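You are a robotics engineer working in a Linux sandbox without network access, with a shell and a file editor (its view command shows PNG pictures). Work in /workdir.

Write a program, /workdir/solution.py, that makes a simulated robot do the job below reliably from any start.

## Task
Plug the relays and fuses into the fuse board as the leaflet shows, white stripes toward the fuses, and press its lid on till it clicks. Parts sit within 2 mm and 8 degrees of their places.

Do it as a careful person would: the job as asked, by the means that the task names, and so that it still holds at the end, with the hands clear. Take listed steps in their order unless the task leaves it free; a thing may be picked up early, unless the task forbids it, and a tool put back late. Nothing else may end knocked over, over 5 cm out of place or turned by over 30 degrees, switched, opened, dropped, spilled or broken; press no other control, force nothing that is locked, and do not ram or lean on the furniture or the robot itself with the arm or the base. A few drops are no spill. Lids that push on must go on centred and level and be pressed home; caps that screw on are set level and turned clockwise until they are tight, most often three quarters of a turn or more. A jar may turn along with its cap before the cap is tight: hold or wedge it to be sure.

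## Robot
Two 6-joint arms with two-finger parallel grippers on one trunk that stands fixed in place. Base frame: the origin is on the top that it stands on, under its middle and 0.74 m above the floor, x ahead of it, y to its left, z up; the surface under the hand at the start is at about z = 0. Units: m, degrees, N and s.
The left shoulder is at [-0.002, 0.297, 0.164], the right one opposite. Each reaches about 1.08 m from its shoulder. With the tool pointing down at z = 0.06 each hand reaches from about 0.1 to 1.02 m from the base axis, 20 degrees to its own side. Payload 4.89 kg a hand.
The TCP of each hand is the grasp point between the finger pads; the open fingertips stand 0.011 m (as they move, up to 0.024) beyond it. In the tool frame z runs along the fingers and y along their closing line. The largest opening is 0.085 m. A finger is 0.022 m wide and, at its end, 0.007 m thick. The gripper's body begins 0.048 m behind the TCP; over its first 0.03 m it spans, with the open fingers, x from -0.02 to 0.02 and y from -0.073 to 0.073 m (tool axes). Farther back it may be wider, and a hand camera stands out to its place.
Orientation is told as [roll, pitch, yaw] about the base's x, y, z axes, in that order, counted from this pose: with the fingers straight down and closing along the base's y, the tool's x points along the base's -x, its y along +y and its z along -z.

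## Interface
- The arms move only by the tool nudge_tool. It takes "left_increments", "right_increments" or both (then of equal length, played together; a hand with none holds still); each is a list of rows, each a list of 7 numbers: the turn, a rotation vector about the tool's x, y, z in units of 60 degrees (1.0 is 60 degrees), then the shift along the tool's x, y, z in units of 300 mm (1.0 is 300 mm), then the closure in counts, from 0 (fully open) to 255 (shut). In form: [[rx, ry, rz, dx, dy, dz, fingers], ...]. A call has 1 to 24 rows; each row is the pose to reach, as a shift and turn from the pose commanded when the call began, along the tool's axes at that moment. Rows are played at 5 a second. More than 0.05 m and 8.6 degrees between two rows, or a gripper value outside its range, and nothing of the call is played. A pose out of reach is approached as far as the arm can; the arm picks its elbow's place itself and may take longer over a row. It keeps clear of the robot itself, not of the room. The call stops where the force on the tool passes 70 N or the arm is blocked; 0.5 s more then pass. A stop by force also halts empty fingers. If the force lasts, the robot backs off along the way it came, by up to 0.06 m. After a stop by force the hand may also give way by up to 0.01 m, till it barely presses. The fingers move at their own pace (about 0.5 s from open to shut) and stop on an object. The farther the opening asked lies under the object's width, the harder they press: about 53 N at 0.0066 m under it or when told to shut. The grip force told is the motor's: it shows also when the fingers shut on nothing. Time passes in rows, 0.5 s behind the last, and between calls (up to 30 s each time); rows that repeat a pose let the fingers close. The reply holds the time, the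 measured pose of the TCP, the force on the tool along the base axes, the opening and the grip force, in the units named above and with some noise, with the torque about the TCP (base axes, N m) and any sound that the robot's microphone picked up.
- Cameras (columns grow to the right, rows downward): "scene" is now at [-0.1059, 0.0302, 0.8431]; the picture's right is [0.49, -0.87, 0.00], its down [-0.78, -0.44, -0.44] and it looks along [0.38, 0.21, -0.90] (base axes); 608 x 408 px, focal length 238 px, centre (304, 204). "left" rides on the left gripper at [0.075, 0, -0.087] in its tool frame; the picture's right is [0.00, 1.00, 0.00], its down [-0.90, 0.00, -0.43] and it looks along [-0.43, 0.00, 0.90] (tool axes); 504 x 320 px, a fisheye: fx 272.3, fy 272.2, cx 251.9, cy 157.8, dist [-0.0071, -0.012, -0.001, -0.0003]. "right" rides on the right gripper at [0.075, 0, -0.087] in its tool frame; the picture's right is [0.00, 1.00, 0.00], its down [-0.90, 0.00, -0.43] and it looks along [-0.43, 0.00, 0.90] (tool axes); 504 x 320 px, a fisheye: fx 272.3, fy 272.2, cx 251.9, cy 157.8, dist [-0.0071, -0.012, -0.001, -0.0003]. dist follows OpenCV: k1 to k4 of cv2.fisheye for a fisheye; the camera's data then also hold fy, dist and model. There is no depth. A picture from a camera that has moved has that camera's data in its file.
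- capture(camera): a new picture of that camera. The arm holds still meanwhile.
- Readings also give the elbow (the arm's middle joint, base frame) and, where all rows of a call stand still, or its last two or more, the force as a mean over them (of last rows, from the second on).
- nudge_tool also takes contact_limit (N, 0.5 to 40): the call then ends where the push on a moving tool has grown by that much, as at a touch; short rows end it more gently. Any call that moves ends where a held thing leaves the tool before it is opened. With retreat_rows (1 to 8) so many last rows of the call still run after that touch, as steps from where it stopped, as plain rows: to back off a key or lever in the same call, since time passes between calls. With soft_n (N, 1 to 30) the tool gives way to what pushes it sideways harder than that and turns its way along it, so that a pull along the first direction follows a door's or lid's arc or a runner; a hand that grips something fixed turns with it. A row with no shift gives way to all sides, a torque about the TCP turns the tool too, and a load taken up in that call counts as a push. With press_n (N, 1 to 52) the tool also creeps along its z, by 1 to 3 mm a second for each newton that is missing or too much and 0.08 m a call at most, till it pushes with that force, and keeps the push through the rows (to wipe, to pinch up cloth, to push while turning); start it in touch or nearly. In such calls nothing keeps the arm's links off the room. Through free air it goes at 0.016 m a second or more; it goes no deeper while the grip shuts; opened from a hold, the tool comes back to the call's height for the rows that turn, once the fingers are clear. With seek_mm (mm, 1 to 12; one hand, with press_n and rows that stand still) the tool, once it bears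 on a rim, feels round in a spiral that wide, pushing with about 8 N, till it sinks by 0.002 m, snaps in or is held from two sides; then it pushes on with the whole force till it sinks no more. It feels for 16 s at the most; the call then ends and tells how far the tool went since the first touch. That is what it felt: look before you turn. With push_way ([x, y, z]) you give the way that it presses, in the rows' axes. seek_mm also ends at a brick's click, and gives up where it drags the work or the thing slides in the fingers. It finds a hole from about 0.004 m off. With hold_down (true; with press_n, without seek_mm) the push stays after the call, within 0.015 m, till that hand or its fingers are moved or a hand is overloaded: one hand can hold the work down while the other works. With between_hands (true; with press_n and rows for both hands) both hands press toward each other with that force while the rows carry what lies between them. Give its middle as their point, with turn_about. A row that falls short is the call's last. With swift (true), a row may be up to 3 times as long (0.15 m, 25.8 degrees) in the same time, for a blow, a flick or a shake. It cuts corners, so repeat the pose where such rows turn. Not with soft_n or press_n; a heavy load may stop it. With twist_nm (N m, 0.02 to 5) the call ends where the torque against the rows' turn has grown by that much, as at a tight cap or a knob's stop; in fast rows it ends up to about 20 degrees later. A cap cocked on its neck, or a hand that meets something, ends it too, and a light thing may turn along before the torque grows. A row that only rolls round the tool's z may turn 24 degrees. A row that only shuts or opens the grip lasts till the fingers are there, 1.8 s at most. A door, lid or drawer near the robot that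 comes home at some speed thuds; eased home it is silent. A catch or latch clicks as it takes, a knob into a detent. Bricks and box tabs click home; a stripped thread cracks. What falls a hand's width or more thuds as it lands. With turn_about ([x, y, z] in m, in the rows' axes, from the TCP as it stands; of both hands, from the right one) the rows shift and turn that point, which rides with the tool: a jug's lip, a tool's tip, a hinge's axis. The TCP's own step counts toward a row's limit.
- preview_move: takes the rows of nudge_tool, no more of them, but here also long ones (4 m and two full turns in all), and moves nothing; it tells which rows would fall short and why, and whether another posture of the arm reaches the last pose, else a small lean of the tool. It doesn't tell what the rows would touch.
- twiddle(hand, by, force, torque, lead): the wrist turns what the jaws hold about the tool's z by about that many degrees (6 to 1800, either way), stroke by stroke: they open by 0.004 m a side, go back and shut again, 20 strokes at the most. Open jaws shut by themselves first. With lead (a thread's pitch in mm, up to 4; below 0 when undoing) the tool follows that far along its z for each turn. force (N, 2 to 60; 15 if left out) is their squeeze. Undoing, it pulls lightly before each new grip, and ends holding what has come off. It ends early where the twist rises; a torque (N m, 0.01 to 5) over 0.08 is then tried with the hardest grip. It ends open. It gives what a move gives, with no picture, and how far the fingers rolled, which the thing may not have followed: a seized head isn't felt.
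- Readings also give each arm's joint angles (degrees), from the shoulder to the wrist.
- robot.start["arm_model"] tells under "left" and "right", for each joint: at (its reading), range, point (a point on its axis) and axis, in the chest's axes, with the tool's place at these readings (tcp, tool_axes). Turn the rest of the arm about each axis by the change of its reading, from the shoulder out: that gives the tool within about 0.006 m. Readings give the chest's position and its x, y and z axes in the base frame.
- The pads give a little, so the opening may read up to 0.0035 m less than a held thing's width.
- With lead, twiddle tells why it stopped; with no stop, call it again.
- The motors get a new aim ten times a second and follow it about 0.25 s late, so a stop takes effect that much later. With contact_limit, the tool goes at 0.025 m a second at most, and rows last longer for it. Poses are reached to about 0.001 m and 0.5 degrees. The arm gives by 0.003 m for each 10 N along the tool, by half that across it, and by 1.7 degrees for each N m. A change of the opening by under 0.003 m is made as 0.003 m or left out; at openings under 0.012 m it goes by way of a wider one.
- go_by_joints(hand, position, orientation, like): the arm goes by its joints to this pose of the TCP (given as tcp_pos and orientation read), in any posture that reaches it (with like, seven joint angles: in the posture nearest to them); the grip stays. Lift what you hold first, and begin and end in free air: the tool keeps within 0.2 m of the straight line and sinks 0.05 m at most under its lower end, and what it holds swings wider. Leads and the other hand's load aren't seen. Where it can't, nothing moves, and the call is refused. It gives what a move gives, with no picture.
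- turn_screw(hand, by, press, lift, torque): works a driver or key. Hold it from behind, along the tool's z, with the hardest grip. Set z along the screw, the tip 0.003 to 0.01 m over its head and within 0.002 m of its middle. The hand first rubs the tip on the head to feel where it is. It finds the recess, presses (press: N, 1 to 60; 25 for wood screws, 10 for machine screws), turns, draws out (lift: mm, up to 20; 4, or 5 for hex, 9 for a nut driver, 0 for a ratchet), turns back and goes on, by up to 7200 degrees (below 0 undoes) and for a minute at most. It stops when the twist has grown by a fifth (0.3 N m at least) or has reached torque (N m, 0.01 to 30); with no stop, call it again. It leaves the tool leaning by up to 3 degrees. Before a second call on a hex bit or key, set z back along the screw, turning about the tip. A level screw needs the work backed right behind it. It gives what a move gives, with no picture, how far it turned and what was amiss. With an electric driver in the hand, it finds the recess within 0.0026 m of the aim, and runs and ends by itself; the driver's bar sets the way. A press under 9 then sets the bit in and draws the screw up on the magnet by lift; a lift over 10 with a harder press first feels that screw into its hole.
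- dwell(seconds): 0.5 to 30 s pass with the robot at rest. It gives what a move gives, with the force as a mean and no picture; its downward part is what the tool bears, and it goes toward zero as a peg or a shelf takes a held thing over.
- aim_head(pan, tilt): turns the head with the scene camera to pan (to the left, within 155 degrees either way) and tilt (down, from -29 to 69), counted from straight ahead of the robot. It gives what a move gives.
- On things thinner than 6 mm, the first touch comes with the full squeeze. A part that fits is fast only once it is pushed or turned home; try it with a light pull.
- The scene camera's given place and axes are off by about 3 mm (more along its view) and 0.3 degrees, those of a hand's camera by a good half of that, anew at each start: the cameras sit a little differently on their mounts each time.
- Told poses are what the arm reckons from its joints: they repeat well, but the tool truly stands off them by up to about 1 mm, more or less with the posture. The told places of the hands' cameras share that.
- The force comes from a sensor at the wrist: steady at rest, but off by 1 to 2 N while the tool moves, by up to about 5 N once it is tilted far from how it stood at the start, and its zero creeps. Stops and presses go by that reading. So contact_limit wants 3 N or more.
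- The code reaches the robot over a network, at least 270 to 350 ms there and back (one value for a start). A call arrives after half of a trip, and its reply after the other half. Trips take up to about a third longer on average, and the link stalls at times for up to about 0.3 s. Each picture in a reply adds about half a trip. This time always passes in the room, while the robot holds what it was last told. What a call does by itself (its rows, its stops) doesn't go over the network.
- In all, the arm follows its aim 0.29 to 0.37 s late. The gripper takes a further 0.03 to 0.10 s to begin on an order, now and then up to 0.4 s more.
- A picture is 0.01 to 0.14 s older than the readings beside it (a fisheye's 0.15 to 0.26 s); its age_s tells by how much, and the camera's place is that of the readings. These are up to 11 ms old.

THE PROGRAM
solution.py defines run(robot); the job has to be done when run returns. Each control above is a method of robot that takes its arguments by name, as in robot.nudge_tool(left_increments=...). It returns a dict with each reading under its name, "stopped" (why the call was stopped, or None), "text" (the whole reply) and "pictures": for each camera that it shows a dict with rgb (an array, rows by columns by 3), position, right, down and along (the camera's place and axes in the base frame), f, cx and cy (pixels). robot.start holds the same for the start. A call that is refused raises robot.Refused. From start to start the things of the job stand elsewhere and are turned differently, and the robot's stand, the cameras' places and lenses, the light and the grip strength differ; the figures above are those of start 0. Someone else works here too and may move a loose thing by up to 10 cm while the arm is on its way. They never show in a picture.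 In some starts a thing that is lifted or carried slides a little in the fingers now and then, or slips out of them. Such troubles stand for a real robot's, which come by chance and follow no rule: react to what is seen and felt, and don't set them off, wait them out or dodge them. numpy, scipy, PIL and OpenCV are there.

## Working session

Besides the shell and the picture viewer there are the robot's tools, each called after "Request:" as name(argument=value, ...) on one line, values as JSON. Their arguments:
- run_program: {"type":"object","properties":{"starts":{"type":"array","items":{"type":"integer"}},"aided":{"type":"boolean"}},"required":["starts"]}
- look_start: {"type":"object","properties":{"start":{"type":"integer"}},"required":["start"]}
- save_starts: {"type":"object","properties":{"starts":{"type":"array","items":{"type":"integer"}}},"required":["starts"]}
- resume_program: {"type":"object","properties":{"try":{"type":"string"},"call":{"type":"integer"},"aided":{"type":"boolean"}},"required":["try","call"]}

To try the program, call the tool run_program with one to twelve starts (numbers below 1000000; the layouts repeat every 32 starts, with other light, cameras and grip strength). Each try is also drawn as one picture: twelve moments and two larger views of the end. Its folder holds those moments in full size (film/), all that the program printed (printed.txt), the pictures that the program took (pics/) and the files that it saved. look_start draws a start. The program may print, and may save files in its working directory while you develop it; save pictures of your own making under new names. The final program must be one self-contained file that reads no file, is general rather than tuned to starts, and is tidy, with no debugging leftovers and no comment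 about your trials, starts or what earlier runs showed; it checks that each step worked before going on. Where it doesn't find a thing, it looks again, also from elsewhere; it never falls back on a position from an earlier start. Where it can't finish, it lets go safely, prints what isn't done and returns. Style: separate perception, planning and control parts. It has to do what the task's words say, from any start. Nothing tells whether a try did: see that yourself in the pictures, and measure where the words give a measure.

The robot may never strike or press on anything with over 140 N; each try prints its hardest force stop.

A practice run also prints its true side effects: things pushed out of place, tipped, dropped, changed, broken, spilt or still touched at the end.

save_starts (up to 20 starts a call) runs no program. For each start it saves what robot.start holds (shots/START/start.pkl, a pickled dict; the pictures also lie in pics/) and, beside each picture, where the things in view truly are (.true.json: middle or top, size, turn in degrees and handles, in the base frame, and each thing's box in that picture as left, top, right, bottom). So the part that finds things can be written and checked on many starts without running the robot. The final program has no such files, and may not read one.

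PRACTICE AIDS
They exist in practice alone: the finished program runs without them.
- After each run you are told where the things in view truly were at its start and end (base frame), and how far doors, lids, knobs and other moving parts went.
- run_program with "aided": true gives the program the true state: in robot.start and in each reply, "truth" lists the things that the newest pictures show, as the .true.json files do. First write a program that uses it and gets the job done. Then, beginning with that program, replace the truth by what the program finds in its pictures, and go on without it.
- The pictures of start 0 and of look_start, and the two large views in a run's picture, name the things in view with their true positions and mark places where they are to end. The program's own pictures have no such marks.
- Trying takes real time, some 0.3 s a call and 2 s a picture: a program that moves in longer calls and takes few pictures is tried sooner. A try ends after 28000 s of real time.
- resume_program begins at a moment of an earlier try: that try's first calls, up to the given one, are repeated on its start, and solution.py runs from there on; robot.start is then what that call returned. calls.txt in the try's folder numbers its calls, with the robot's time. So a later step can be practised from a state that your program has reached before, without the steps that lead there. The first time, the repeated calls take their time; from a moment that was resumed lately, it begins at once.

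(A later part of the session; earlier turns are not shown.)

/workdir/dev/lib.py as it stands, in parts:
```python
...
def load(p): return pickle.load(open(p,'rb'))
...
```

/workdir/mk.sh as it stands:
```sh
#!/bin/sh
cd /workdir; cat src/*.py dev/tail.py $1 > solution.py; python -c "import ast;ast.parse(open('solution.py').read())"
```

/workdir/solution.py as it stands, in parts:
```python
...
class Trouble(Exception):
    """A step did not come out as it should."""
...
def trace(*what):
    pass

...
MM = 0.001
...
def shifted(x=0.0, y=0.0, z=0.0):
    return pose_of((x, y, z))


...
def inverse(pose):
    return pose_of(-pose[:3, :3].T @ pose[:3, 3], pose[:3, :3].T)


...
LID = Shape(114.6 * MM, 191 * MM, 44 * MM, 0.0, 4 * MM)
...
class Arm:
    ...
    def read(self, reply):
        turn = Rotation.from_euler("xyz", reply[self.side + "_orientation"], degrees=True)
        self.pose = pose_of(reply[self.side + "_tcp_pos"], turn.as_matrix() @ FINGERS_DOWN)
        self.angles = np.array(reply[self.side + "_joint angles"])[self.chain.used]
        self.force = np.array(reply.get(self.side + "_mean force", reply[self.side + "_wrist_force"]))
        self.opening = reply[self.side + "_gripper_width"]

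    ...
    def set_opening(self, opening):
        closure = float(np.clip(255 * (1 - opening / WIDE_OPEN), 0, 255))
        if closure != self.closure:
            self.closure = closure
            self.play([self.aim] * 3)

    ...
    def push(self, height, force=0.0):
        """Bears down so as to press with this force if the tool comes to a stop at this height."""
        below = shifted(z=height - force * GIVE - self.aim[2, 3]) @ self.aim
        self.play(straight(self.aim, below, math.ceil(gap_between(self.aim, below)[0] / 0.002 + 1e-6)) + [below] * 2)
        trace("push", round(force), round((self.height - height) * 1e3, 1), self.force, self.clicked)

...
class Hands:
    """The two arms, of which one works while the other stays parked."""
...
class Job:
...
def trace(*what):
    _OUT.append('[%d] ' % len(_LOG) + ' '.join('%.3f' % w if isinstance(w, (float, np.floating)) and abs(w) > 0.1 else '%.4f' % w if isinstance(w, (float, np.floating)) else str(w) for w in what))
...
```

```bash
cd /workdir && cat src/40_models.py; cat dev/t20.py; cat dev/t21.py; ls dev; ls runs | tail -5
```

```text
# ----------------------------------------------------------------------------
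# Perception: edge models of the things, and measuring them with a hand camera
# ----------------------------------------------------------------------------

NO_SHIFT = np.zeros((1, 3))


def box_edges(shape, eye, pitch, dark=False):
    """The edges of a rounded box that show from the eye. A dark box is darker than what is behind it."""
    middle, core = (shape.low + shape.high) / 2, (shape.high - shape.low) / 2 - shape.rounding
    edges = NO_EDGES
    for axis in range(3):
        along = np.eye(3)[axis] * core
        for signs in itertools.product((-1, 1), repeat=2):
            out = np.insert(signs, axis, 0)
            beyond = np.delete(out * (eye - middle) - core, axis)
            facing = beyond > shape.rounding
            if facing.any():
                normal = out * np.insert(unit(np.ones(2) if facing.all() else np.abs(beyond[::-1])), axis, 0)
                line = middle + out * core + shape.rounding * normal
                edges += line_edges(line - along, line + along, pitch, 0.7 * MM, normal * (dark and not facing.all()))
    return edges


def outline_model(shape, pitch=0.004):
    def model(eye):
        edges = box_edges(shape, eye, pitch, dark=True)
        return edges.where(edges.brighter.any(1))
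    return model


def part_model(shape):
    stripe = patch_edges(*STRIPE, 1, shape.height) if shape.keyed else NO_EDGES
    return lambda eye: box_edges(shape, eye, 1.5 * MM) + stripe.where(np.full(len(stripe.point), eye[2] > 0.04))


def handle_model(eye):
    return outline_model(HANDLE, 1.5 * MM)(eye - LID.height * UP).at(shifted(z=LID.height))


def lid_model(eye):
    return handle_model(eye) + outline_model(LID, 0.005)(eye)


def board_marks():
    """The slots and white bars on the board's top."""
    marks = []
    for socket in RELAY_SOCKETS:
        marks += [(socket.x + x * MM, socket.y + y * MM, length * MM, width * MM, shade) for x, y, length, width, shade in (
            (8, 0, 2.3, 7.8, -1), (0, 8.4, 7.8, 2.3, -1), (0, -8.4, 7.8, 2.3, -1), (-8.3, 0, 7.8, 2.3, -1),
            (-15.85, 0, 2.3, 23.5, 1))]
    marks += [(socket.x, socket.y, socket.shape.length - 3.2 * MM, 2.3 * MM, -1) for socket in FUSE_SOCKETS]
    return sum((patch_edges(*mark) for mark in marks), NO_EDGES)


def mean_in_sight(view, points, values):
    """For each row of points, the mean of the values at those that show; NaN where too few do."""
    seen = view.in_sight(points)
    return np.where(seen.sum(-1) >= 6, (values * seen).sum(-1) / np.maximum(seen.sum(-1), 1), np.nan)


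def mean_of_views(scores):
    """The mean of the views' scores, over the views that have one."""
    return np.nansum(scores, 0) / np.maximum(np.isfinite(scores).sum(0), 1)


def sharpness(view, model, pose, shifts=NO_SHIFT):
    """For each shift of the model from this pose, how much of its edges lies on edges in the picture."""
    edges = model(carry(inverse(pose), view.pose[:3, 3])).at(pose)
    normal, sign = normals_of(view, edges)
    points = shifts[:, None] + edges.point
    pixels = view.pixels(points)
    rise = view.sample(pixels + normal, view.tones) - view.sample(pixels - normal, view.tones)
    strength = np.where(sign == 0, np.sqrt((rise ** 2).mean(-1)), np.maximum(sign * rise.mean(-1), 0))
    return mean_in_sight(view, points, strength / (strength + 0.06))


def fit_outline(views, model, pose):
    """Fits a large level thing whose place is known to a centimetre or two."""
    rough = fit_pose(views, model, pose, level_spread(0.01, 3), (20, 12))
    return fit_pose(views, model, rough.pose, level_spread(0.01, 3), (6, 3, 2))


def calibrate(views, board):
    """Fits the board and the hand camera's true mounting at once, from views at several turns of the hand.

    Gives the pose of the board's top, the camera's correction, and the share of the marks found.
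    """
    def fit_from(top):
        fit = fit_step(views, lambda eye: marks,
                       lambda step: [inverse(view.pose @ stepped(step[6:])) @ top @ stepped(step[:6]) for view in views],
                       [5 * MM, 5 * MM, 0.01 * MM, 0.2, 0.2, 2] + [2 * MM] * 3 + [0.3] * 3, (9, 6, 4, 3, 2, 1.5))
        trace("calibrate", fit.step * np.tile([1e3, 1e3, 1e3, 1, 1, 1], 2), fit.support)
        return top @ stepped(fit.step[:6]), stepped(fit.step[6:]), fit.support

    marks, rough = board_marks(), fit_outline(views, outline_model(BOARD), board).pose
    guesses = [board] + [rough @ shifted(*shift) for shift in 4 * MM * np.array([[0, 0], [1, 0], [-1, 0], [0, 1], [0, -1]])]
    return max((fit_from(guess @ shifted(z=BOARD.height)) for guess in guesses), key=lambda fit: fit[2])


def presence(view, part, shifts=NO_SHIFT):
    """For each shift of the part, how well its colour fills its outline in the picture and ends there."""
    outline = outline_model(part.shape, 3 * MM)(carry(inverse(part.pose), view.pose[:3, 3]))
    inside = part.box().grown(-1.2 * MM).points(part.shape.height / 4)
    around = carry(part.pose, outline.point + 2.5 * MM * outline.brighter)
    filled, spilled = (mean_in_sight(view, points, likeness(view.sample(view.pixels(points), view.tones), part.colour))
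                       for points in (shifts[:, None] + inside, shifts[:, None] + around))
    return filled - 0.7 * spilled


def agreement(views, part, shifts=NO_SHIFT):
    """For each shift of the part, how well the views that show it agree with it, from 0 to about 1."""
    edges = mean_of_views([sharpness(view, model_of(part), part.pose, shifts) for view in views])
    return edges if part.shape == LID else (edges + mean_of_views([presence(view, part, shifts) for view in views])) / 2


def facing_by_stripe(views, pose):
    """A standing relay's pose, turned by as many quarters as puts its white stripe where it shows."""
    x, y, length, width = STRIPE
    stripe = grid_of((x - length / 5, y - width / 2.5, RELAY.height), (x + length / 5, y + width / 2.5, RELAY.height), MM)

    def whiteness(pose):
        points = carry(pose, stripe)
        return sum(np.percentile(view.sample(view.pixels(points)[None]).min(-1), 15) for view in views)

    return max((pose @ turned(z=quarter) for quarter in (0, 90, 180, 270)), key=whiteness)


def read_pockets(views, block, pose):
    """For each pocket of the block at this pose, the part that stands in it, or None."""
    parts = [[Part(socket.shape, socket.colour, pose @ shifted(*pocket, block.shape.height))
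              for socket in block.sockets] for pocket in block.pockets]
    scores = np.array([[np.nanmax([0] + [presence(view, part)[0] for view in views]) for part in row] for row in parts])
    found = [parts[row][column] if scores[row, column] > 0.3 else None
             for row, column in zip(*linear_sum_assignment(-scores))]
    trace("scores", scores[linear_sum_assignment(-scores)])
    for part in found:
        if part is not None and part.shape.keyed:
            part.pose = facing_by_stripe([view for view in views if view.in_sight(part.pose[None, :3, 3])[0]], part.pose)
    return found


def model_of(part):
    return lid_model if part.shape == LID else part_model(part.shape)


def measure(views, part, reach, rise=0.0):
    """The exact pose of a part that stands level, up to `reach` beside its pose and `rise` above it; or None."""
    shifts = grid_of((-reach, -reach, 0), (reach, reach, rise), MM)
    pose = shifted(*shifts[agreement(views, part, shifts).argmax()]) @ part.pose
    fit = fit_pose(views, model_of(part), pose, level_spread(MM, 2), (3, 2, 1.5))
    score = agreement(views, replace(part, pose=fit.pose))[0]
    trace("measure", part.colour, step_between(part.pose, fit.pose) * [1e3, 1e3, 1e3, 1, 1, 1], fit.support, score)
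    return fit.pose if fit.support + score > (1.0 if part.shape.keyed else 0.85) else None


def slide_of(view, part):
    """How far a held part has slid down from where it should be."""
    slides = np.arange(-3, 15, 0.5) * MM
    scores = agreement([view], part, -slides[:, None] * UP)
    slide = slides[scores.argmax()]
    trace("slide", slide * 1e3, scores.max())
    return slide if abs(slide) > 1.6 * MM else 0.0
exec(open('/workdir/dev/rp.py').read())
for d in sorted(glob.glob('/workdir/runs/'+sys.argv[1]+'*')):
    r=Run.__new__(Run); r.dir=d; r.start,r.log=load(d+'/log.pkl'); r.trace=open(d+'/trace.txt').read().split('\n')
    print(d[-8:],end=' ')
    moved_report(r)
    est={int(l[1:l.index(']')])-1:float(l.split()[2]) for l in r.trace if ' slide ' in l}
    nominal={'relay':None}
    out=[]
    for i,name,p,tilt,lean in held_report(r):
        kind='lid' if 'lid' in name else 'relay' if 'relay' in name else name.split()[0]
        shape={'lid':HANDLE,'relay':RELAY,'large':LARGE_FUSE,'small':SMALL_FUSE}[kind]
        c=(0,0,-0.012) if kind=='lid' else (0,0,(shape.height-shape.pins)/2)
        z0=carry(inverse(hold_on(shape,lean,1)),c)[2]*1e3
        s=(p[2]-z0)
        if abs(s)>1.5 or abs(est.get(i,0))>1.6: out.append('%s[%d] true %.1f est %s'%(kind,i,s,est.get(i)))
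    print('; '.join(out))
exec(open('/workdir/dev/rp.py').read())
d=glob.glob('/workdir/runs/'+sys.argv[1])[0]; st,log=load(d+'/log.pkl'); side=sys.argv[2]
for i in range(int(sys.argv[3]),int(sys.argv[4])):
    n,k,r=log[i]
    rows=k.get(side+'_increments')
    if isinstance(r,dict) and side+'_tcp_pos' in r:
        print(i,n,{a:b for a,b in k.items() if 'incr' not in a},len(rows) if rows else '',np.round(np.array(rows[-1])*[60,60,60,300,300,300,1],1) if rows else '',np.array(r[side+'_tcp_pos'])*1e3,r[side+'_orientation'],r[side+'_wrist_force'],r[side+'_gripper_width'],r['stopped'] or '')
    else: print(i,n)
ba.py
base.py
bo.py
cam.py
e1.py
e2.py
e3.py
e4.py
e4b.py
e5.py
e6.py
e7.py
e8.py
geo.py
geo2.py
geo3.py
kin.py
lib.py
mont.py
rep.sh
rp.py
sc.py
summ.py
t1.py
t10.py
t11.py
t12.py
t13.py
t14.py
t15.py
t16.py
t17.py
t18.py
t19.py
t2.py
t20.py
t21.py
t22.py
t3.py
t4.py
t5.py
t6.py
t7.py
t8.py
t9.py
tail.py
wall.py
x1.py
x2.py
023_start67
023_start68
023_start69
023_start70
023_start71
```

```bash
cd /workdir && ./mk.sh && python -m pyflakes solution.py 2>/dev/null | head; cat dev/rp.py | head -80
```

```text
exec(open('/workdir/dev/lib.py').read())
class Run:
    def __init__(s,name):
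        s.dir=sorted(glob.glob('/workdir/runs/'+name+'*'))[0]; s.start,s.log=load(s.dir+'/log.pkl')
        s.trace=open(s.dir+'/trace.txt').read().split('\n')
        s.mount={}; s.board={}
        for side in ('left','right'):
            s.mount[side]=inverse(s.state(-1,side)[0])@View(s.start['pictures'][side]).pose
        cache=s.dir+'/cal.pkl'
        if os.path.exists(cache): s.mount,s.board=load(cache); return
        b=None
        for l in s.trace:
            if ' calibrate [' in l:
                i=int(l[1:l.index(']')]); cs=[j for j in s.caps() if j<i]; side=s.log[cs[-1]][1]['camera']
                if side in s.board: continue
                if b is None: b=find_things(s.view([j for j in cs if s.log[j][1]["camera"]=="scene"][0]),BASES,None,True)[BOARD]
                vs=[s.view(j) for j in cs[-4:] if s.log[j][1]['camera']==side]
                top,c,sup=calibrate(vs,b); s.mount[side]=s.mount[side]@c; s.board[side]=top; b=top@shifted(z=-.04)
        pickle.dump((s.mount,s.board),open(cache,'wb'))
    def caps(s): return [i for i,(n,k,r) in enumerate(s.log) if n=='capture']
    def state(s,i,side):
        r=[r for n,k,r in s.log[:i+1] if isinstance(r,dict) and side+'_tcp_pos' in r]; r=r[-1] if r else s.start
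        return pose_of(r[side+'_tcp_pos'],Rotation.from_euler('xyz',r[side+'_orientation'],degrees=True).as_matrix()@FINGERS_DOWN),r[side+'_gripper_width']
    def view(s,i):
        n,k,r=s.log[i]; c=k['camera']; p=dict(r['pictures'][c]); p['rgb']=cv2.imdecode(p['rgb'],1)
        if c=='scene': return View(p)
        pose,op=s.state(i,c); v=View(p,pose@s.mount[c],[b.grown(MM).at(pose) for b in finger_boxes(op)]); v.tool=pose; v.opening=op; return v
def crop(v,box,sc=2,gain=1.3):
    im=(255*(v.rgb[box[1]:box[3],box[0]:box[2],::-1]/255)**(1/gain)).astype(np.uint8)
    return cv2.resize(im,None,fx=sc,fy=sc,interpolation=cv2.INTER_CUBIC)[::-1,::-1].copy()
def held_report(r):
    out=[]
    for i in r.caps():
        n,k,rep=r.log[i]
        if k['camera']=='scene' or 'truth' not in rep: continue
        tool,op=r.state(i,k['camera'])
        st=[x for _,_,x in r.log[:i] if isinstance(x,dict) and k['camera']+'_finger_force' in x][-1]
        if st[k['camera']+'_finger_force']<20: continue
        if not rep['truth']: continue
        t=min(rep['truth'],key=lambda t:np.linalg.norm(np.array(t['centre'])-tool[:3,3]))
        out.append((i,t['name'],carry(inverse(tool),t['centre'])*1e3,t.get('tilt'),round(tilt_of(tool@pose_of(axes=FINGERS_DOWN)))))
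    return out
def moved_report(r):
    last={}
    for i in r.caps():
        for t in r.log[i][2].get('truth',[]):
            if 'block' in t['name'] or 'leaflet' in t['name'] or 'tray' in t['name'] or 'lid' in t['name']:
                c=np.array(t['centre'])
                if t['name'] in last and np.linalg.norm(c-last[t['name']][0])>0.0025 and c[2]<0.035+0.2*('leaflet' in t['name']): print('  moved',i,t['name'],last[t['name']],c,t['yaw'])
                last[t['name']]=(c,t['yaw'],i)

def truth_parts(r,i):
    out=[]
    for t in r.log[i][2].get('truth',[]):
        w=t['name'].split()
        if w[-1] not in('relay','fuse'): continue
        shape=RELAY if w[-1]=='relay' else LARGE_FUSE if w[0]=='large' else SMALL_FUSE
        c=t['centre']; out.append(Part(shape,w[-2],level_pose(c[0],c[1],c[2]-(shape.height+shape.pins)/2+shape.pins,t['yaw']+90)))
    return out
```

Request:
run_program(starts=[72,73], aided=true)

```text
start 72: the program ran to its end; ended at 591 s after 304 calls; force stops 0; side effects: none; picture: runs/024_start72/film.png
truly, at the start (base frame, m): large blue fuse middle [0.173, -0.278, 0.022], turned -117.0 degrees; large yellow fuse middle [0.244, -0.271, 0.022], turned -117.0 degrees; large red fuse middle [0.207, -0.21, 0.022], turned -117.0 degrees; large green fuse middle [0.209, -0.339, 0.022], turned -117.0 degrees; large orange fuse middle [0.19, -0.244, 0.022], turned -117.0 degrees; small yellow fuse middle [0.227, -0.305, 0.021], turned -117.0 degrees; small red fuse middle [0.156, -0.312, 0.021], turned -117.0 degrees; small blue fuse middle [0.261, -0.237, 0.021], turned -117.0 degrees; black relay middle [0.045, 0.185, 0.026], turned -97.0 degrees; grey relay middle [0.112, 0.237, 0.026], turned -97.0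 degrees; green relay middle [0.052, 0.245, 0.026], turned -97.0 degrees; black relay middle [0.104, 0.177, 0.026], turned -97.0 degrees; clear lid middle [0.298, 0.248, 0.032], turned -86.0 degrees; fuse board leaflet middle [0.425, -0.097, 0.133], turned -89.0 degrees; fuse block middle [0.208, -0.275, 0.009], turned -117.0 degrees
truly, at the end (base frame, m): large blue fuse middle [0.157, 0.072, 0.045], turned -90.0 degrees; large yellow fuse middle [0.157, 0.049, 0.045], turned -90.0 degrees; large red fuse middle [0.157, 0.026, 0.045], turned -90.0 degrees; large green fuse middle [0.157, 0.003, 0.044], turned -90.0 degrees; large orange fuse middle [0.157, -0.02, 0.045], turned -90.0 degrees; small yellow fuse middle [0.157, -0.041, 0.043], turned -90.0 degrees; small red fuse middle [0.157, -0.06, 0.043], turned -90.0 degrees; small blue fuse middle [0.157, -0.079, 0.043], turned -90.0 degrees; black relay middle [0.207, 0.066, 0.048], turned -90.0 degrees; grey relay middle [0.207, 0.022, 0.048], turned -90.0 degrees; green relay middle [0.207, -0.022, 0.048], turned -90.0 degrees; black relay middle [0.207, -0.066, 0.048], turned -90.0 degrees; clear lid middle [0.18, 0.0, 0.064], turned -90.0 degrees

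start 73: the program ran to its end; ended at 610 s after 318 calls; force stops 0; side effects: none; picture: runs/024_start73/film.png
truly, at the start (base frame, m): large blue fuse middle [0.183, -0.261, 0.022], turned -54.0 degrees; large yellow fuse middle [0.209, -0.195, 0.022], turned -54.0 degrees; large red fuse middle [0.138, -0.2, 0.022], turned -54.0 degrees; large green fuse middle [0.254, -0.256, 0.022], turned -54.0 degrees; large orange fuse middle [0.161, -0.23, 0.022], turned -54.0 degrees; small yellow fuse middle [0.231, -0.225, 0.021], turned -54.0 degrees; small red fuse middle [0.205, -0.292, 0.021], turned -54.0 degrees; small blue fuse middle [0.186, -0.164, 0.021], turned -54.0 degrees; black relay middle [0.017, 0.155, 0.026], turned -123.0 degrees; grey relay middle [0.1, 0.173, 0.026], turned -123.0 degrees; green relay middle [0.05, 0.205, 0.026], turned -123.0 degrees; black relay middle [0.067, 0.122, 0.026], turned -123.0 degrees; clear lid middle [0.254, 0.271, 0.032], turned -76.0 degrees; fuse board leaflet middle [0.484, -0.011, 0.133], turned -87.0 degrees; fuse block middle [0.196, -0.228, 0.009], turned -54.0 degrees
truly, at the end (base frame, m): large blue fuse middle [0.157, 0.072, 0.045], turned -90.0 degrees; large yellow fuse middle [0.157, 0.049, 0.045], turned -90.0 degrees; large red fuse middle [0.157, 0.026, 0.045], turned -90.0 degrees; large green fuse middle [0.157, 0.003, 0.044], turned -90.0 degrees; large orange fuse middle [0.157, -0.02, 0.045], turned -90.0 degrees; small yellow fuse middle [0.157, -0.041, 0.043], turned -90.0 degrees; small red fuse middle [0.157, -0.06, 0.043], turned -90.0 degrees; small blue fuse middle [0.157, -0.079, 0.043], turned -90.0 degrees; black relay middle [0.207, 0.066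, 0.048], turned -90.0 degrees; grey relay middle [0.207, 0.022, 0.048], turned -90.0 degrees; green relay middle [0.207, -0.022, 0.048], turned -90.0 degrees; black relay middle [0.207, -0.066, 0.048], turned -90.0 degrees; clear lid middle [0.18, 0.0, 0.064], turned -90.0 degrees
```

```bash
cd /workdir && cat > dev/inj.py <<'EOF'

# ---- fault injection (development only)
_CUR = {'name': None, 'tries': 0}
PLAN = __PLAN__
def _mode():
    return PLAN.get(_CUR['name'], ('', 0)) if _CUR['tries'] == 0 else ('', 0)
_fill = Job.fill
def fill(self, socket):
    _CUR.update(name=socket.name, tries=self.tries)
    if _mode()[0]: trace('INJECT', socket.name, _mode())
    return _fill(self, socket)
Job.fill = fill
_grip = Hands.grip
def grip(self, part, seat):
    mode, size = _mode()
    arm = self.arm
    if mode == 'E':
        part.pose = shifted(*np.array(size) * MM) @ part.pose
        if part.shape == LID: self.world.poses[LID] = part.pose
    if mode in ('A', 'B'):
        settle = arm.settle
        arm.settle = lambda goal, **kw: settle(shifted(z=size * MM) @ goal, **kw)
        try: _grip(self, part, seat)
        finally: del arm.settle
        arm.load.pose = inverse(arm.pose) @ shifted(z=size * MM) @ arm.pose @ arm.load.pose
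    else:
        _grip(self, part, seat)
Hands.grip = grip
_slide_of = slide_of
def slide_of(view, part):
    s = _slide_of(view, part)
    return 0.0 if _mode()[0] == 'B' else s
_enter = Hands.enter
def enter(self, goal, depth, force):
    mode, size = _mode()
    if mode == 'C' and force > 20:
        goal = shifted(*np.array(size) * MM) @ goal
    if mode == 'D' and force > 20:
        self.arm.settle(shifted(z=depth + 0.002) @ goal, pace=0.008)
        self.arm.push(goal[2, 3] + depth - size * MM, 0)
        self.arm.set_opening(self.arm.opening + 0.008)
        self.arm.load = None
        raise Trouble('injected: let go early')
    return _enter(self, goal, depth, force)
Hands.enter = enter
EOF
cat > dev/mkinj.sh <<'EOF'
#!/bin/sh
cd /workdir; python - "$1" <<'PY'
import sys
open('tmp/inj_now.py','w').write(open('dev/inj.py').read().replace('__PLAN__',sys.argv[1]))
PY
./mk.sh tmp/inj_now.py
EOF
chmod +x dev/mkinj.sh
dev/mkinj.sh "{'START relay':('A',8),'FAN relay':('B',7),'PUMP relay':('C',(2.5,2,0)),'HORN relay':('D',4),'large 40 A fuse':('A',7),'large 30 A fuse':('B',7),'large 50 A fuse':('C',(0,2.5,0)),'large 20 A fuse':('D',4),'small 15 A fuse':('A',5),'small 10 A fuse':('B',4),'small 20 A fuse':('D',3),'lid':('D',3)}"; tail -45 solution.py | head -8
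```

```text
# ---- fault injection (development only)
_CUR = {'name': None, 'tries': 0}
PLAN = {'START relay':('A',8),'FAN relay':('B',7),'PUMP relay':('C',(2.5,2,0)),'HORN relay':('D',4),'large 40 A fuse':('A',7),'large 30 A fuse':('B',7),'large 50 A fuse':('C',(0,2.5,0)),'large 20 A fuse':('D',4),'small 15 A fuse':('A',5),'small 10 A fuse':('B',4),'small 20 A fuse':('D',3),'lid':('D',3)}
def _mode():
    return PLAN.get(_CUR['name'], ('', 0)) if _CUR['tries'] == 0 else ('', 0)
_fill = Job.fill
def fill(self, socket):
```

Request:
run_program(starts=[74,75], aided=true)

```text
start 74: the program ran to its end; ended at 999 s after 468 calls; force stops 0; side effects: none; picture: runs/025_start74/film.png
truly, at the start (base frame, m): large blue fuse middle [0.198, -0.309, 0.022], turned -95.0 degrees; large yellow fuse middle [0.261, -0.277, 0.022], turned -95.0 degrees; large red fuse middle [0.205, -0.233, 0.022], turned -95.0 degrees; large green fuse middle [0.254, -0.352, 0.022], turned -95.0 degrees; large orange fuse middle [0.201, -0.271, 0.022], turned -95.0 degrees; small yellow fuse middle [0.257, -0.314, 0.021], turned -95.0 degrees; small red fuse middle [0.194, -0.347, 0.021], turned -95.0 degrees; small blue fuse middle [0.264, -0.239, 0.021], turned -95.0 degrees; black relay middle [0.034, 0.135, 0.026], turned -114.0 degrees; grey relay middle [0.113, 0.166, 0.026], turned -114.0 degrees; green relay middle [0.058, 0.19, 0.026], turned -114.0 degrees; black relay middle [0.089, 0.111, 0.026], turned -114.0 degrees; clear lid middle [0.252, 0.271, 0.032], turned -101.0 degrees; fuse board leaflet middle [0.482, 0.018, 0.133], turned -98.0 degrees; fuse block middle [0.229, -0.293, 0.009], turned -95.0 degrees
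truly, at the end (base frame, m): large blue fuse middle [0.157, 0.072, 0.044], turned -90.0 degrees; large yellow fuse middle [0.157, 0.049, 0.045], turned -90.0 degrees; large red fuse middle [0.157, 0.026, 0.045], turned -90.0 degrees; large green fuse middle [0.157, 0.003, 0.044], turned -90.0 degrees; large orange fuse middle [0.157, -0.02, 0.044], turned -90.0 degrees; black relay middle [0.207, 0.066, 0.048], turned -90.0 degrees; grey relay middle [0.207, 0.022, 0.048], turned -90.0 degrees; green relay middle [0.207, -0.022, 0.048], turned -89.0 degrees; black relay middle [0.207, -0.066, 0.048], turned -90.0 degrees; clear lid middle [0.18, 0.0, 0.064], turned -90.0 degrees

start 75: the program ran to its end; ended at 1051 s after 465 calls; force stops 0; side effects: none; picture: runs/025_start75/film.png
truly, at the start (base frame, m): large blue fuse middle [0.125, -0.259, 0.022], turned -124.0 degrees; large yellow fuse middle [0.196, -0.261, 0.022], turned -124.0 degrees; large red fuse middle [0.167, -0.196, 0.022], turned -124.0 degrees; large green fuse middle [0.153, -0.324, 0.022], turned -124.0 degrees; large orange fuse middle [0.146, -0.228, 0.022], turned -124.0 degrees; small yellow fuse middle [0.174, -0.293, 0.021], turned -124.0 degrees; small blue fuse middle [0.217, -0.23, 0.021], turned -124.0 degrees; black relay middle [0.066, 0.214, 0.026], turned -94.0 degrees; grey relay middle [0.13, 0.269, 0.026], turned -94.0 degrees; green relay middle [0.07, 0.274, 0.026], turned -94.0 degrees; black relay middle [0.126, 0.21, 0.026], turned -94.0 degrees; clear lid middle [0.243, 0.259, 0.032], turned -89.0 degrees; fuse board leaflet middle [0.466, -0.046, 0.133], turned -83.0 degrees
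truly, at the end (base frame, m): large blue fuse middle [0.157, 0.072, 0.044], turned -90.0 degrees; large yellow fuse middle [0.157, 0.049, 0.045], turned -90.0 degrees; large red fuse middle [0.157, 0.026, 0.044], turned -90.0 degrees; large orange fuse middle [0.157, -0.02, 0.045], turned -90.0 degrees; black relay middle [0.207, 0.066, 0.048], turned -90.0 degrees; grey relay middle [0.207, 0.022, 0.048], turned -90.0 degrees; green relay middle [0.207, -0.022, 0.048], turned -90.0 degrees; black relay middle [0.207, -0.066, 0.048], turned -90.0 degrees; clear lid middle [0.18, 0.0, 0.064], turned -90.0 degrees
```

```bash
cd /workdir && for s in 74 75; do echo == $s; grep -v -E "settle|sweep|box |calibrate|scores|hold |parts|locate" runs/025_start$s/trace.txt | cut -c1-140; done | head -330
```

```text
== 74
[0] step the job
[5] step looking over the bench
[7] step the START relay
[7] INJECT START relay ('A', 8)
[38] measure black [-0.37 -0.11 -0.   -0.   -0.    0.1 ] 0.871 0.647
[44] slide 9.000 0.584
[46] push 12 -3.400 [ 0.47 -1.87  2.84] False
[47] push 22 -2.900 [-1.04 -3.98 13.43] False
[48] push 18 0.200 [-2.41 -5.65 21.31] True
[52] measure black [ 0.35  0.16 -0.   -0.    0.    0.39] 0.871 0.472
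[52] step the FAN relay
[52] INJECT FAN relay ('B', 7)
[56] measure grey [-0.12 -0.32  0.   -0.   -0.   -0.27] 0.813 0.642
[62] slide 7.000 0.379
[64] push 12 1.900 [-2.69 -3.98 17.05] False
[65] push 22 -0.600 [-3.17 -4.8  21.21] False
[67] REPLY nudge_tool stopped in row 2 (right hand): it sank and bears again, or is held from two sides; the commanded pose is now the measu
[67] seek [207.   20.8  78.9] [-0.24 -1.38 10.52] True
[68] push 18 7.300 [-5.18 -6.83 37.57] True
[72] measure grey [ 0.04 -0.16  0.   -0.   -0.    0.33] 0.835 0.589
[72] step the PUMP relay
[72] INJECT PUMP relay ('C', (2.5, 2, 0))
[76] measure green [-0.07 -0.08 -0.   -0.    0.   -0.15] 0.914 0.765
[82] slide 0.500 0.699
[85] push 12 -0.1000 [-1.45 -2.34 11.46] False
[86] push 22 0.0000 [-3.35 -4.92 22.39] False
[88] REPLY nudge_tool stopped in row 2 (right hand): it sank and bears again, or is held from two sides; the commanded pose is now the measu
[88] seek [207.  -22.6  72. ] [-0.81 -1.45 12.51] True
[92] measure green [ 0.06  0.19  0.   -0.   -0.    0.98] 0.777 0.713
[92] step the HORN relay
[92] INJECT HORN relay ('D', 4)
[96] measure black [-0.44 -0.44 -0.   -0.   -0.    0.02] 0.993 0.669
[102] slide 0.0000 0.553
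[104] push 0 1.300 [-2.21 -2.16  5.75] False
[105] TROUBLE injected: let go early
[131] measure black [ 0.03  0.46 10.   -0.   -0.    0.62] 0.815 0.406
[135] measure black [ 0.04  0.69 -0.   -0.   -0.   -0.54] 0.849 0.521
[141] slide 1.000 0.526
[143] push 12 -1.500 [-2.26  4.08  9.08] False
[144] push 22 -2.100 [-3.83  6.7  16.78] False
[145] push 18 2.500 [-4.81  9.15 25.72] True
[146] push 28 2.000 [-5.23 10.56 32.33] True
[150] measure black [-0.32 -0.2   0.   -0.   -0.    0.14] 0.849 0.517
[150] step looking over the bench
[155] step the large 40 A fuse
[155] INJECT large 40 A fuse ('A', 7)
[167] measure orange [ 0.11 -0.32  0.   -0.    0.    0.27] 0.566 0.499
[174] slide 8.500 0.488
[176] push 12 -4.200 [-0.18 -0.25  2.06] False
[177] push 18 -1.200 [-0.99  2.23 14.88] True
[181] measure orange [ 0.1  -0.27  0.   -0.    0.   -0.01] 0.771 0.571
[181] step the large 30 A fuse
[181] INJECT large 30 A fuse ('B', 7)
[185] measure green [-0.06 -0.56 -0.   -0.    0.    0.43] 0.651 0.745
[191] slide 8.000 0.746
[193] push 12 0.200 [-2.85  1.31 14.29] False
[194] push 22 -1.100 [-3.59  2.69 21.26] False
[195] push 18 7.400 [-6.15  6.6  41.38] True
[196] push 28 5.600 [-7.19  7.48 45.72] True
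[200] measure green [ 0.6  -0.4  -0.   -0.   -0.    0.06] 0.771 0.709
[200] step the large 50 A fuse
[200] INJECT large 50 A fuse ('C', (0, 2.5, 0))
[204] measure red [ 0.21 -0.12 -0.   -0.    0.    0.14] 0.759 0.724
[210] slide 0.500 0.737
[212] push 12 0.300 [-2.02  2.35 13.82] False
[213] push 22 0.0000 [-2.41  4.62 22.22] False
[215] REPLY nudge_tool stopped in row 2 (left hand): it sank and bears again, or is held from two sides; the commanded pose is now the measu
[215] seek [157.9  26.   68.7] [-1.15 -0.26 11.56] True
[219] measure red [ 0.4  -0.17  0.    0.    0.   -0.09] 0.783 0.732
[219] step the large 20 A fuse
[219] INJECT large 20 A fuse ('D', 4)
[223] measure yellow [ 0.22 -0.51 -0.   -0.    0.    0.02] 0.831 0.764
[229] slide 0.500 0.828
[231] push 0 1.800 [-0.44  0.6   3.92] False
[232] TROUBLE injected: let go early
[247] measure yellow [ 0.37 -0.95  7.82  0.    0.   -0.17] 0.753 0.847
[255] TROUBLE the arm can't get a grip on it
[267] measure yellow [ 0.16 -0.22  9.77 -0.    0.   -0.46] 0.768 0.850
[275] measure yellow [-0.97 -0.48  0.    0.    0.    0.16] 0.766 0.872
[278] push 18 0.1000 [-0.21 -2.16 18.88] True
[282] measure yellow [ 0.39 -0.43  0.   -0.   -0.    0.34] 0.840 0.799
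[282] step the large 60 A fuse
[296] measure blue [-0.12 -0.28 -0.   -0.   -0.   -0.12] 0.651 0.751
[302] slide 1.000 0.743
[304] push 12 -3.200 [-0.64  0.43  4.86] False
[305] push 22 -4.200 [-1.27  1.76 12.32] False
[306] push 18 0.400 [-0.3   3.65 19.86] True
[310] measure blue [ 0.65 -0.24 -0.   -0.    0.    0.06] 0.843 0.760
[310] step the small 15 A fuse
[310] INJECT small 15 A fuse ('A', 5)
[314] measure blue [ 0.17 -0.27  0.   -0.    0.   -0.04] 0.755 0.736
[320] slide 6.000 0.506
[322] push 12 -1.400 [-0.35  0.95  6.58] False
[323] push 22 -2.000 [-1.58  2.99 15.25] False
[324] push 18 -0.600 [-1.33  2.55 13.88] True
[328] measure blue [-0.05 -0.59  0.   -0.    0.    0.12] 0.776 0.697
[328] step the small 10 A fuse
[328] INJECT small 10 A fuse ('B', 4)
[332] measure red [-0.26 -0.38  0.   -0.   -0.    0.03] 0.633 0.742
[338] slide 4.500 0.633
[340] push 12 -1.100 [ 0.27  2.27 11.92] True
[341] push 18 4.100 [-4.54  7.74 29.83] True
[345] measure red [ 0.11 -0.51  0.   -0.    0.   -0.19] 0.714 0.751
[345] step the small 20 A fuse
[345] INJECT small 20 A fuse ('D', 3)
[349] measure yellow [-0.92 -0.43  0.   -0.    0.    0.05] 0.878 0.764
[355] slide 0.500 0.627
[357] push 0 2.100 [-0.5   0.73  6.46] False
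[358] TROUBLE injected: let go early
[373] measure yellow [-0.18  0.12  5.57 -0.   -0.   -0.29] 0.754 0.814
[377] measure yellow [-0.55  0.15  0.   -0.    0.   -0.04] 0.918 0.632
[383] slide -0.500 0.719
[385] push 12 -1.800 [-0.85  4.35  8.16] False
[386] push 22 -3.800 [-1.51  4.16 12.06] True
[387] push 18 0.900 [-2.36  5.9  19.08] True
[391] measure yellow [ 0.1  -0.36  0.   -0.   -0.    0.08] 0.857 0.693
[391] step looking over the bench
[396] step the lid
[396] INJECT lid ('D', 3)
[408] measure lid [-0.27 -0.12  0.   -0.    0.    0.01] 0.893 0.783
[415] slide 0.0000 0.593
[418] push 0 -0.0000 [ 0.26  0.03 -1.38] False
[419] TROUBLE injected: let go early
[453] measure lid [-0.28 -0.27  1.   -0.    0.   -0.06] 0.511 0.432
[457] measure lid [-0.1   0.02 -0.   -0.   -0.   -0.08] 0.512 0.512
[460] push 18 0.900 [-3.09  4.4  21.18] False
[461] push 28 0.200 [-6.    8.01 28.13] True
[465] measure lid [-0.4   0.13  0.    0.   -0.   -0.11] 0.604 0.510
[465] step parking the arm
real 2452 s
== 75
[0] step the job
[5] step looking over the bench
[7] step the START relay
[7] INJECT START relay ('A', 8)
[30] measure black [ 0.16 -0.38 -0.   -0.    0.   -0.26] 0.863 0.677
[36] slide 8.000 0.498
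[38] push 12 -2.700 [ 0.38 -2.11  4.53] False
[39] push 22 -2.500 [-0.84 -3.52 14.29] False
[40] push 18 1.200 [-2.14 -5.84 23.69] True
[41] push 28 0.300 [-2.85 -6.99 27.03] True
[45] measure black [ 0.1   0.06 -0.   -0.    0.   -0.13] 0.906 0.455
[45] step the FAN relay
[45] INJECT FAN relay ('B', 7)
[49] measure grey [ 0.1  -0.38  0.    0.    0.    0.1 ] 0.784 0.681
[56] slide 7.000 0.442
[58] push 12 1.200 [-2.16 -5.06 17.15] False
[59] push 22 -0.500 [-2.71 -5.89 20.88] False
[61] REPLY nudge_tool stopped in row 2 (right hand): it sank and bears again, or is held from two sides; the commanded pose is now the measu
[61] seek [208.2  19.1  80.5] [ 0.52 -1.53 10.93] True
[62] push 18 7.900 [-5.82 -7.23 38.17] True
[66] measure grey [ 0.87  0.09 -0.   -0.    0.   -0.1 ] 0.741 0.550
[66] step the PUMP relay
[66] INJECT PUMP relay ('C', (2.5, 2, 0))
[70] measure green [ 0.13 -0.16 -0.    0.   -0.    0.13] 0.856 0.736
[76] slide 0.500 0.708
[78] push 12 0.300 [-2.6  -3.96 13.11] False
[79] push 22 0.0000 [-4.03 -6.08 21.76] False
[81] REPLY nudge_tool stopped in row 2 (right hand): it sank and bears again, or is held from two sides; the commanded pose is now the measu
[81] seek [207.7 -21.4  72.5] [-0.46 -1.8  11.88] True
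[85] measure green [ 0.68  1.15 -0.   -0.   -0.    0.48] 0.799 0.709
[85] step the HORN relay
[85] INJECT HORN relay ('D', 4)
[89] measure black [-0.05 -0.09 -0.   -0.   -0.   -0.02] 0.964 0.679
[95] slide 0.500 0.540
[97] push 0 2.000 [-0.38 -1.05  5.39] False
[98] TROUBLE injected: let go early
[124] measure black [ 0.36 -0.17  8.    0.    0.    0.65] 0.836 0.384
[128] measure black [-0.07 -0.29 -0.    0.    0.   -0.75] 0.799 0.503
[131] push 18 4.000 [-2.96  5.87 26.41] False
[132] push 28 3.900 [-4.44  7.92 35.48] False
[133] push 38 0.200 [-4.67  8.56 35.44] True
[137] measure black [ 0.9  -0.24 -0.   -0.    0.    0.48] 0.727 0.478
[137] step looking over the bench
[142] step the large 40 A fuse
[142] INJECT large 40 A fuse ('A', 7)
[154] measure orange [-0.51 -0.52 -0.   -0.    0.   -0.24] 0.663 0.650
[160] slide 8.000 0.652
[162] push 12 -3.500 [ 0.06 -0.07  2.17] False
[163] push 22 -4.600 [-1.1   1.81  9.61] False
[164] push 18 -0.700 [-2.61  3.05 16.68] True
[168] measure orange [ 0.83 -0.42  0.   -0.   -0.   -0.24] 0.783 0.758
[168] step the large 30 A fuse
[168] INJECT large 30 A fuse ('B', 7)
[180] measure green [ 0.03 -0.73 -0.   -0.   -0.    0.3 ] 0.723 0.791
[186] slide 7.500 0.789
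[188] push 12 -0.400 [ 1.03 -0.22 10.43] False
[189] push 22 -3.600 [ 0.7   0.11 12.52] False
[190] push 18 7.000 [-2.5   4.51 37.2 ] True
[191] push 28 5.400 [-3.22  6.27 44.73] True
[195] measure green [ 0.1  -0.23 -0.   -0.    0.    0.36] 0.807 0.766
[195] step the large 50 A fuse
[195] INJECT large 50 A fuse ('C', (0, 2.5, 0))
[199] measure red [-0.04 -1.05  0.    0.    0.    0.45] 0.614 0.741
[205] slide 1.500 0.800
[207] push 12 0.200 [-1.85  2.78 13.74] False
[208] push 22 0.0000 [-3.83  2.35 23.64] False
[210] REPLY nudge_tool stopped in row 2 (left hand): it sank and bears again, or is held from two sides; the commanded pose is now the measu
[210] seek [157.3  25.4  68.1] [-0.91  0.29 10.04] True
[214] measure red [ 0.56 -0.51 -0.   -0.   -0.    0.31] 0.880 0.775
[214] step the large 20 A fuse
[214] INJECT large 20 A fuse ('D', 4)
[218] measure yellow [-0.07 -0.42  0.    0.    0.   -0.32] 0.783 0.785
[224] slide 0.500 0.849
[226] push 0 0.400 [-0.59  0.43  3.28] False
[227] TROUBLE injected: let go early
[242] measure yellow [ 0.56  0.87  7.81 -0.    0.   -0.17] 0.707 0.822
[246] TROUBLE the arm can't get a grip on it
[258] measure yellow [ 0.    0.86  7.81  0.    0.   -0.97] 0.702 0.827
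[262] measure yellow [ 0.33 -0.08 -0.    0.    0.    0.42] 0.675 0.779
[265] push 18 -1.300 [-1.06 -4.04 14.78] True
[269] measure yellow [ 0.05  0.48 -0.    0.    0.    0.15] 0.639 0.728
[269] step the large 60 A fuse
[284] measure blue [ 0.11 -0.44 -0.   -0.   -0.   -0.11] 0.795 0.756
[290] slide 0.500 0.766
[292] push 12 -3.200 [-0.91  0.46  3.54] False
[293] push 22 -4.100 [-1.76  2.08 11.27] False
[294] push 18 0.300 [-2.89  4.65 19.46] True
[298] measure blue [ 0.72 -0.32 -0.   -0.   -0.   -0.43] 0.916 0.782
[298] step the small 15 A fuse
[298] INJECT small 15 A fuse ('A', 5)
[302] measure blue [ 0.33 -0.71 -0.   -0.   -0.    0.15] 0.714 0.814
[309] slide 6.500 0.728
[311] push 12 -2.200 [-1.18 -0.86  5.01] False
[312] push 22 -2.300 [-2.21  0.36 13.81] False
[313] push 18 -1.400 [-0.4  -0.4  11.85] True
[317] measure blue [ 0.4  -0.31  0.   -0.    0.    0.03] 0.816 0.786
[317] step the small 10 A fuse
[317] INJECT small 10 A fuse ('B', 4)
[329] measure red [ 0.35 -0.72 -0.    0.   -0.   -0.06] 0.735 0.787
[335] slide 4.500 0.789
[338] push 12 1.800 [-0.35 -0.69 13.91] False
[339] push 22 -0.800 [-0.88  0.3  17.45] False
[341] seek [157.9 -59.3  74.5] [-0.07 -1.02  6.33] False
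[342] push 18 3.900 [-5.35  6.06 34.83] True
[343] push 28 3.800 [-7.02  7.62 43.61] True
[347] measure red [ 0.46 -0.16 -0.   -0.    0.    0.12] 0.735 0.812
[347] step the small 20 A fuse
[347] INJECT small 20 A fuse ('D', 3)
[351] measure yellow [-0.05 -0.66 -0.   -0.   -0.    0.26] 0.898 0.783
[357] slide 0.500 0.805
[360] push 0 2.400 [0.64 0.15 5.42] False
[361] TROUBLE injected: let go early
[376] measure yellow [0.25 0.72 4.64 0.   0.   0.09] 0.719 0.809
[384] measure yellow [ 0.47 -1.52  0.   -0.    0.   -0.14] 0.837 0.791
[387] push 18 -0.800 [-2.53  5.49 16.86] True
[391] measure yellow [ 0.55 -0.18  0.   -0.    0.    0.02] 0.939 0.753
[391] step looking over the bench
[396] step the lid
[396] INJECT lid ('D', 3)
[407] measure lid [ 0.05 -0.13 -0.    0.   -0.   -0.13] 0.914 0.792
[413] slide 0.500 0.575
[415] push 0 0.200 [ 0.54 -0.91 -0.92] False
[416] TROUBLE injected: let go early
[450] measure lid [-0.42  1.   -0.   -0.    0.   -0.21] 0.461 0.444
[454] measure lid [-0.21  0.06  0.    0.   -0.   -0.05] 0.546 0.563
[457] push 18 0.0000 [-0.57 -3.98 16.27] False
[458] push 28 -0.900 [-1.3  -6.53 25.68] True
[462] measure lid [-0.24  0.57 -0.   -0.   -0.    0.15] 0.719 0.574
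[462] step parking the arm
real 2571 s
```

View /workdir/runs/025_start75/film.png

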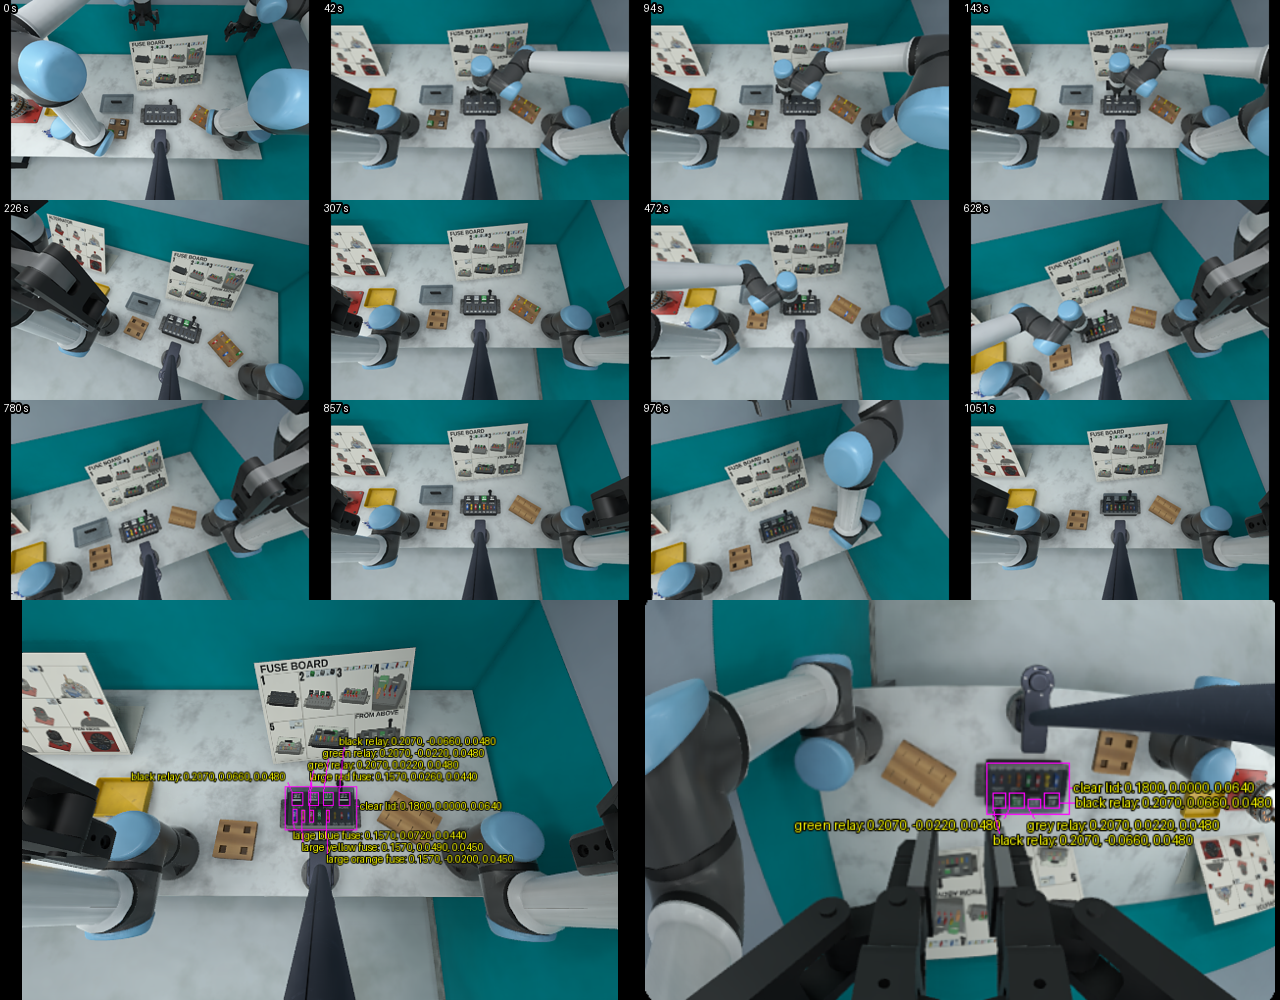

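```bash
cd /workdir && cat > dev/t23.py <<'EOF'
import pickle,sys,glob,numpy as np
for d in sorted(glob.glob('/workdir/runs/'+sys.argv[1]+'*')):
    st,log=pickle.load(open(d+'/log.pkl','rb'))
    last={}
    for i,(n,k,r) in enumerate(log):
        if isinstance(r,dict) and n=='capture':
            seen={}
            for t in r.get('truth',[]):
                nm=t['name']
                if nm=='black relay': nm+= ' L' if t['centre'][1]>-0.02 else ' R'
                last[nm]=(i,np.round(np.array(t['centre'])*1e3,1),t['yaw'],t.get('tilt'))
    print(d[-12:])
    for k,v in last.items():
        if 'fuse' in k.split()[-1] or 'relay' in k or 'lid' in k: print('  ',k,*v)
EOF
python dev/t23.py 025
```

```text
/025_start74
   large blue fuse 464 [157.  72.  44.] -90.0 0
   large yellow fuse 464 [157.  49.  45.] -90.0 0
   large red fuse 464 [157.  26.  45.] -90.0 0
   large green fuse 464 [157.   3.  44.] -90.0 0
   large orange fuse 464 [157. -20.  44.] -90.0 0
   small yellow fuse 456 [157. -41.  43.] -90.0 1
   small red fuse 452 [157. -60.  43.] -90.0 0
   small blue fuse 456 [157. -79.  43.] -90.0 0
   black relay L 464 [207.  66.  48.] -90.0 0
   grey relay 464 [207.  22.  48.] -90.0 1
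   green relay 464 [207. -22.  48.] -89.0 0
   clear lid 464 [180.   0.  64.] -90.0 0
   relay block 464 [ 73. 150.   9.] -114.0 0
   black relay R 464 [207. -66.  48.] -90.0 0
/025_start75
   large blue fuse 461 [157.  72.  44.] -90.0 0
   large yellow fuse 461 [157.  49.  45.] -90.0 1
   large red fuse 461 [157.  26.  44.] -90.0 0
   large green fuse 461 [157.   3.  44.] -90.0 0
   large orange fuse 461 [157. -20.  45.] -90.0 0
   small yellow fuse 461 [157. -41.  43.] -90.0 0
   small blue fuse 461 [157. -79.  43.] -90.0 0
   black relay L 461 [207.  66.  48.] -90.0 0
   grey relay 461 [207.  22.  48.] -90.0 3
   green relay 461 [207. -22.  48.] -90.0 2
   clear lid 461 [180.   0.  64.] -90.0 0
   relay block 461 [ 98. 242.   9.] -94.0 0
   small red fuse 461 [157. -60.  43.] -90.0 0
   black relay R 461 [207. -66.  48.] -90.0 1
```

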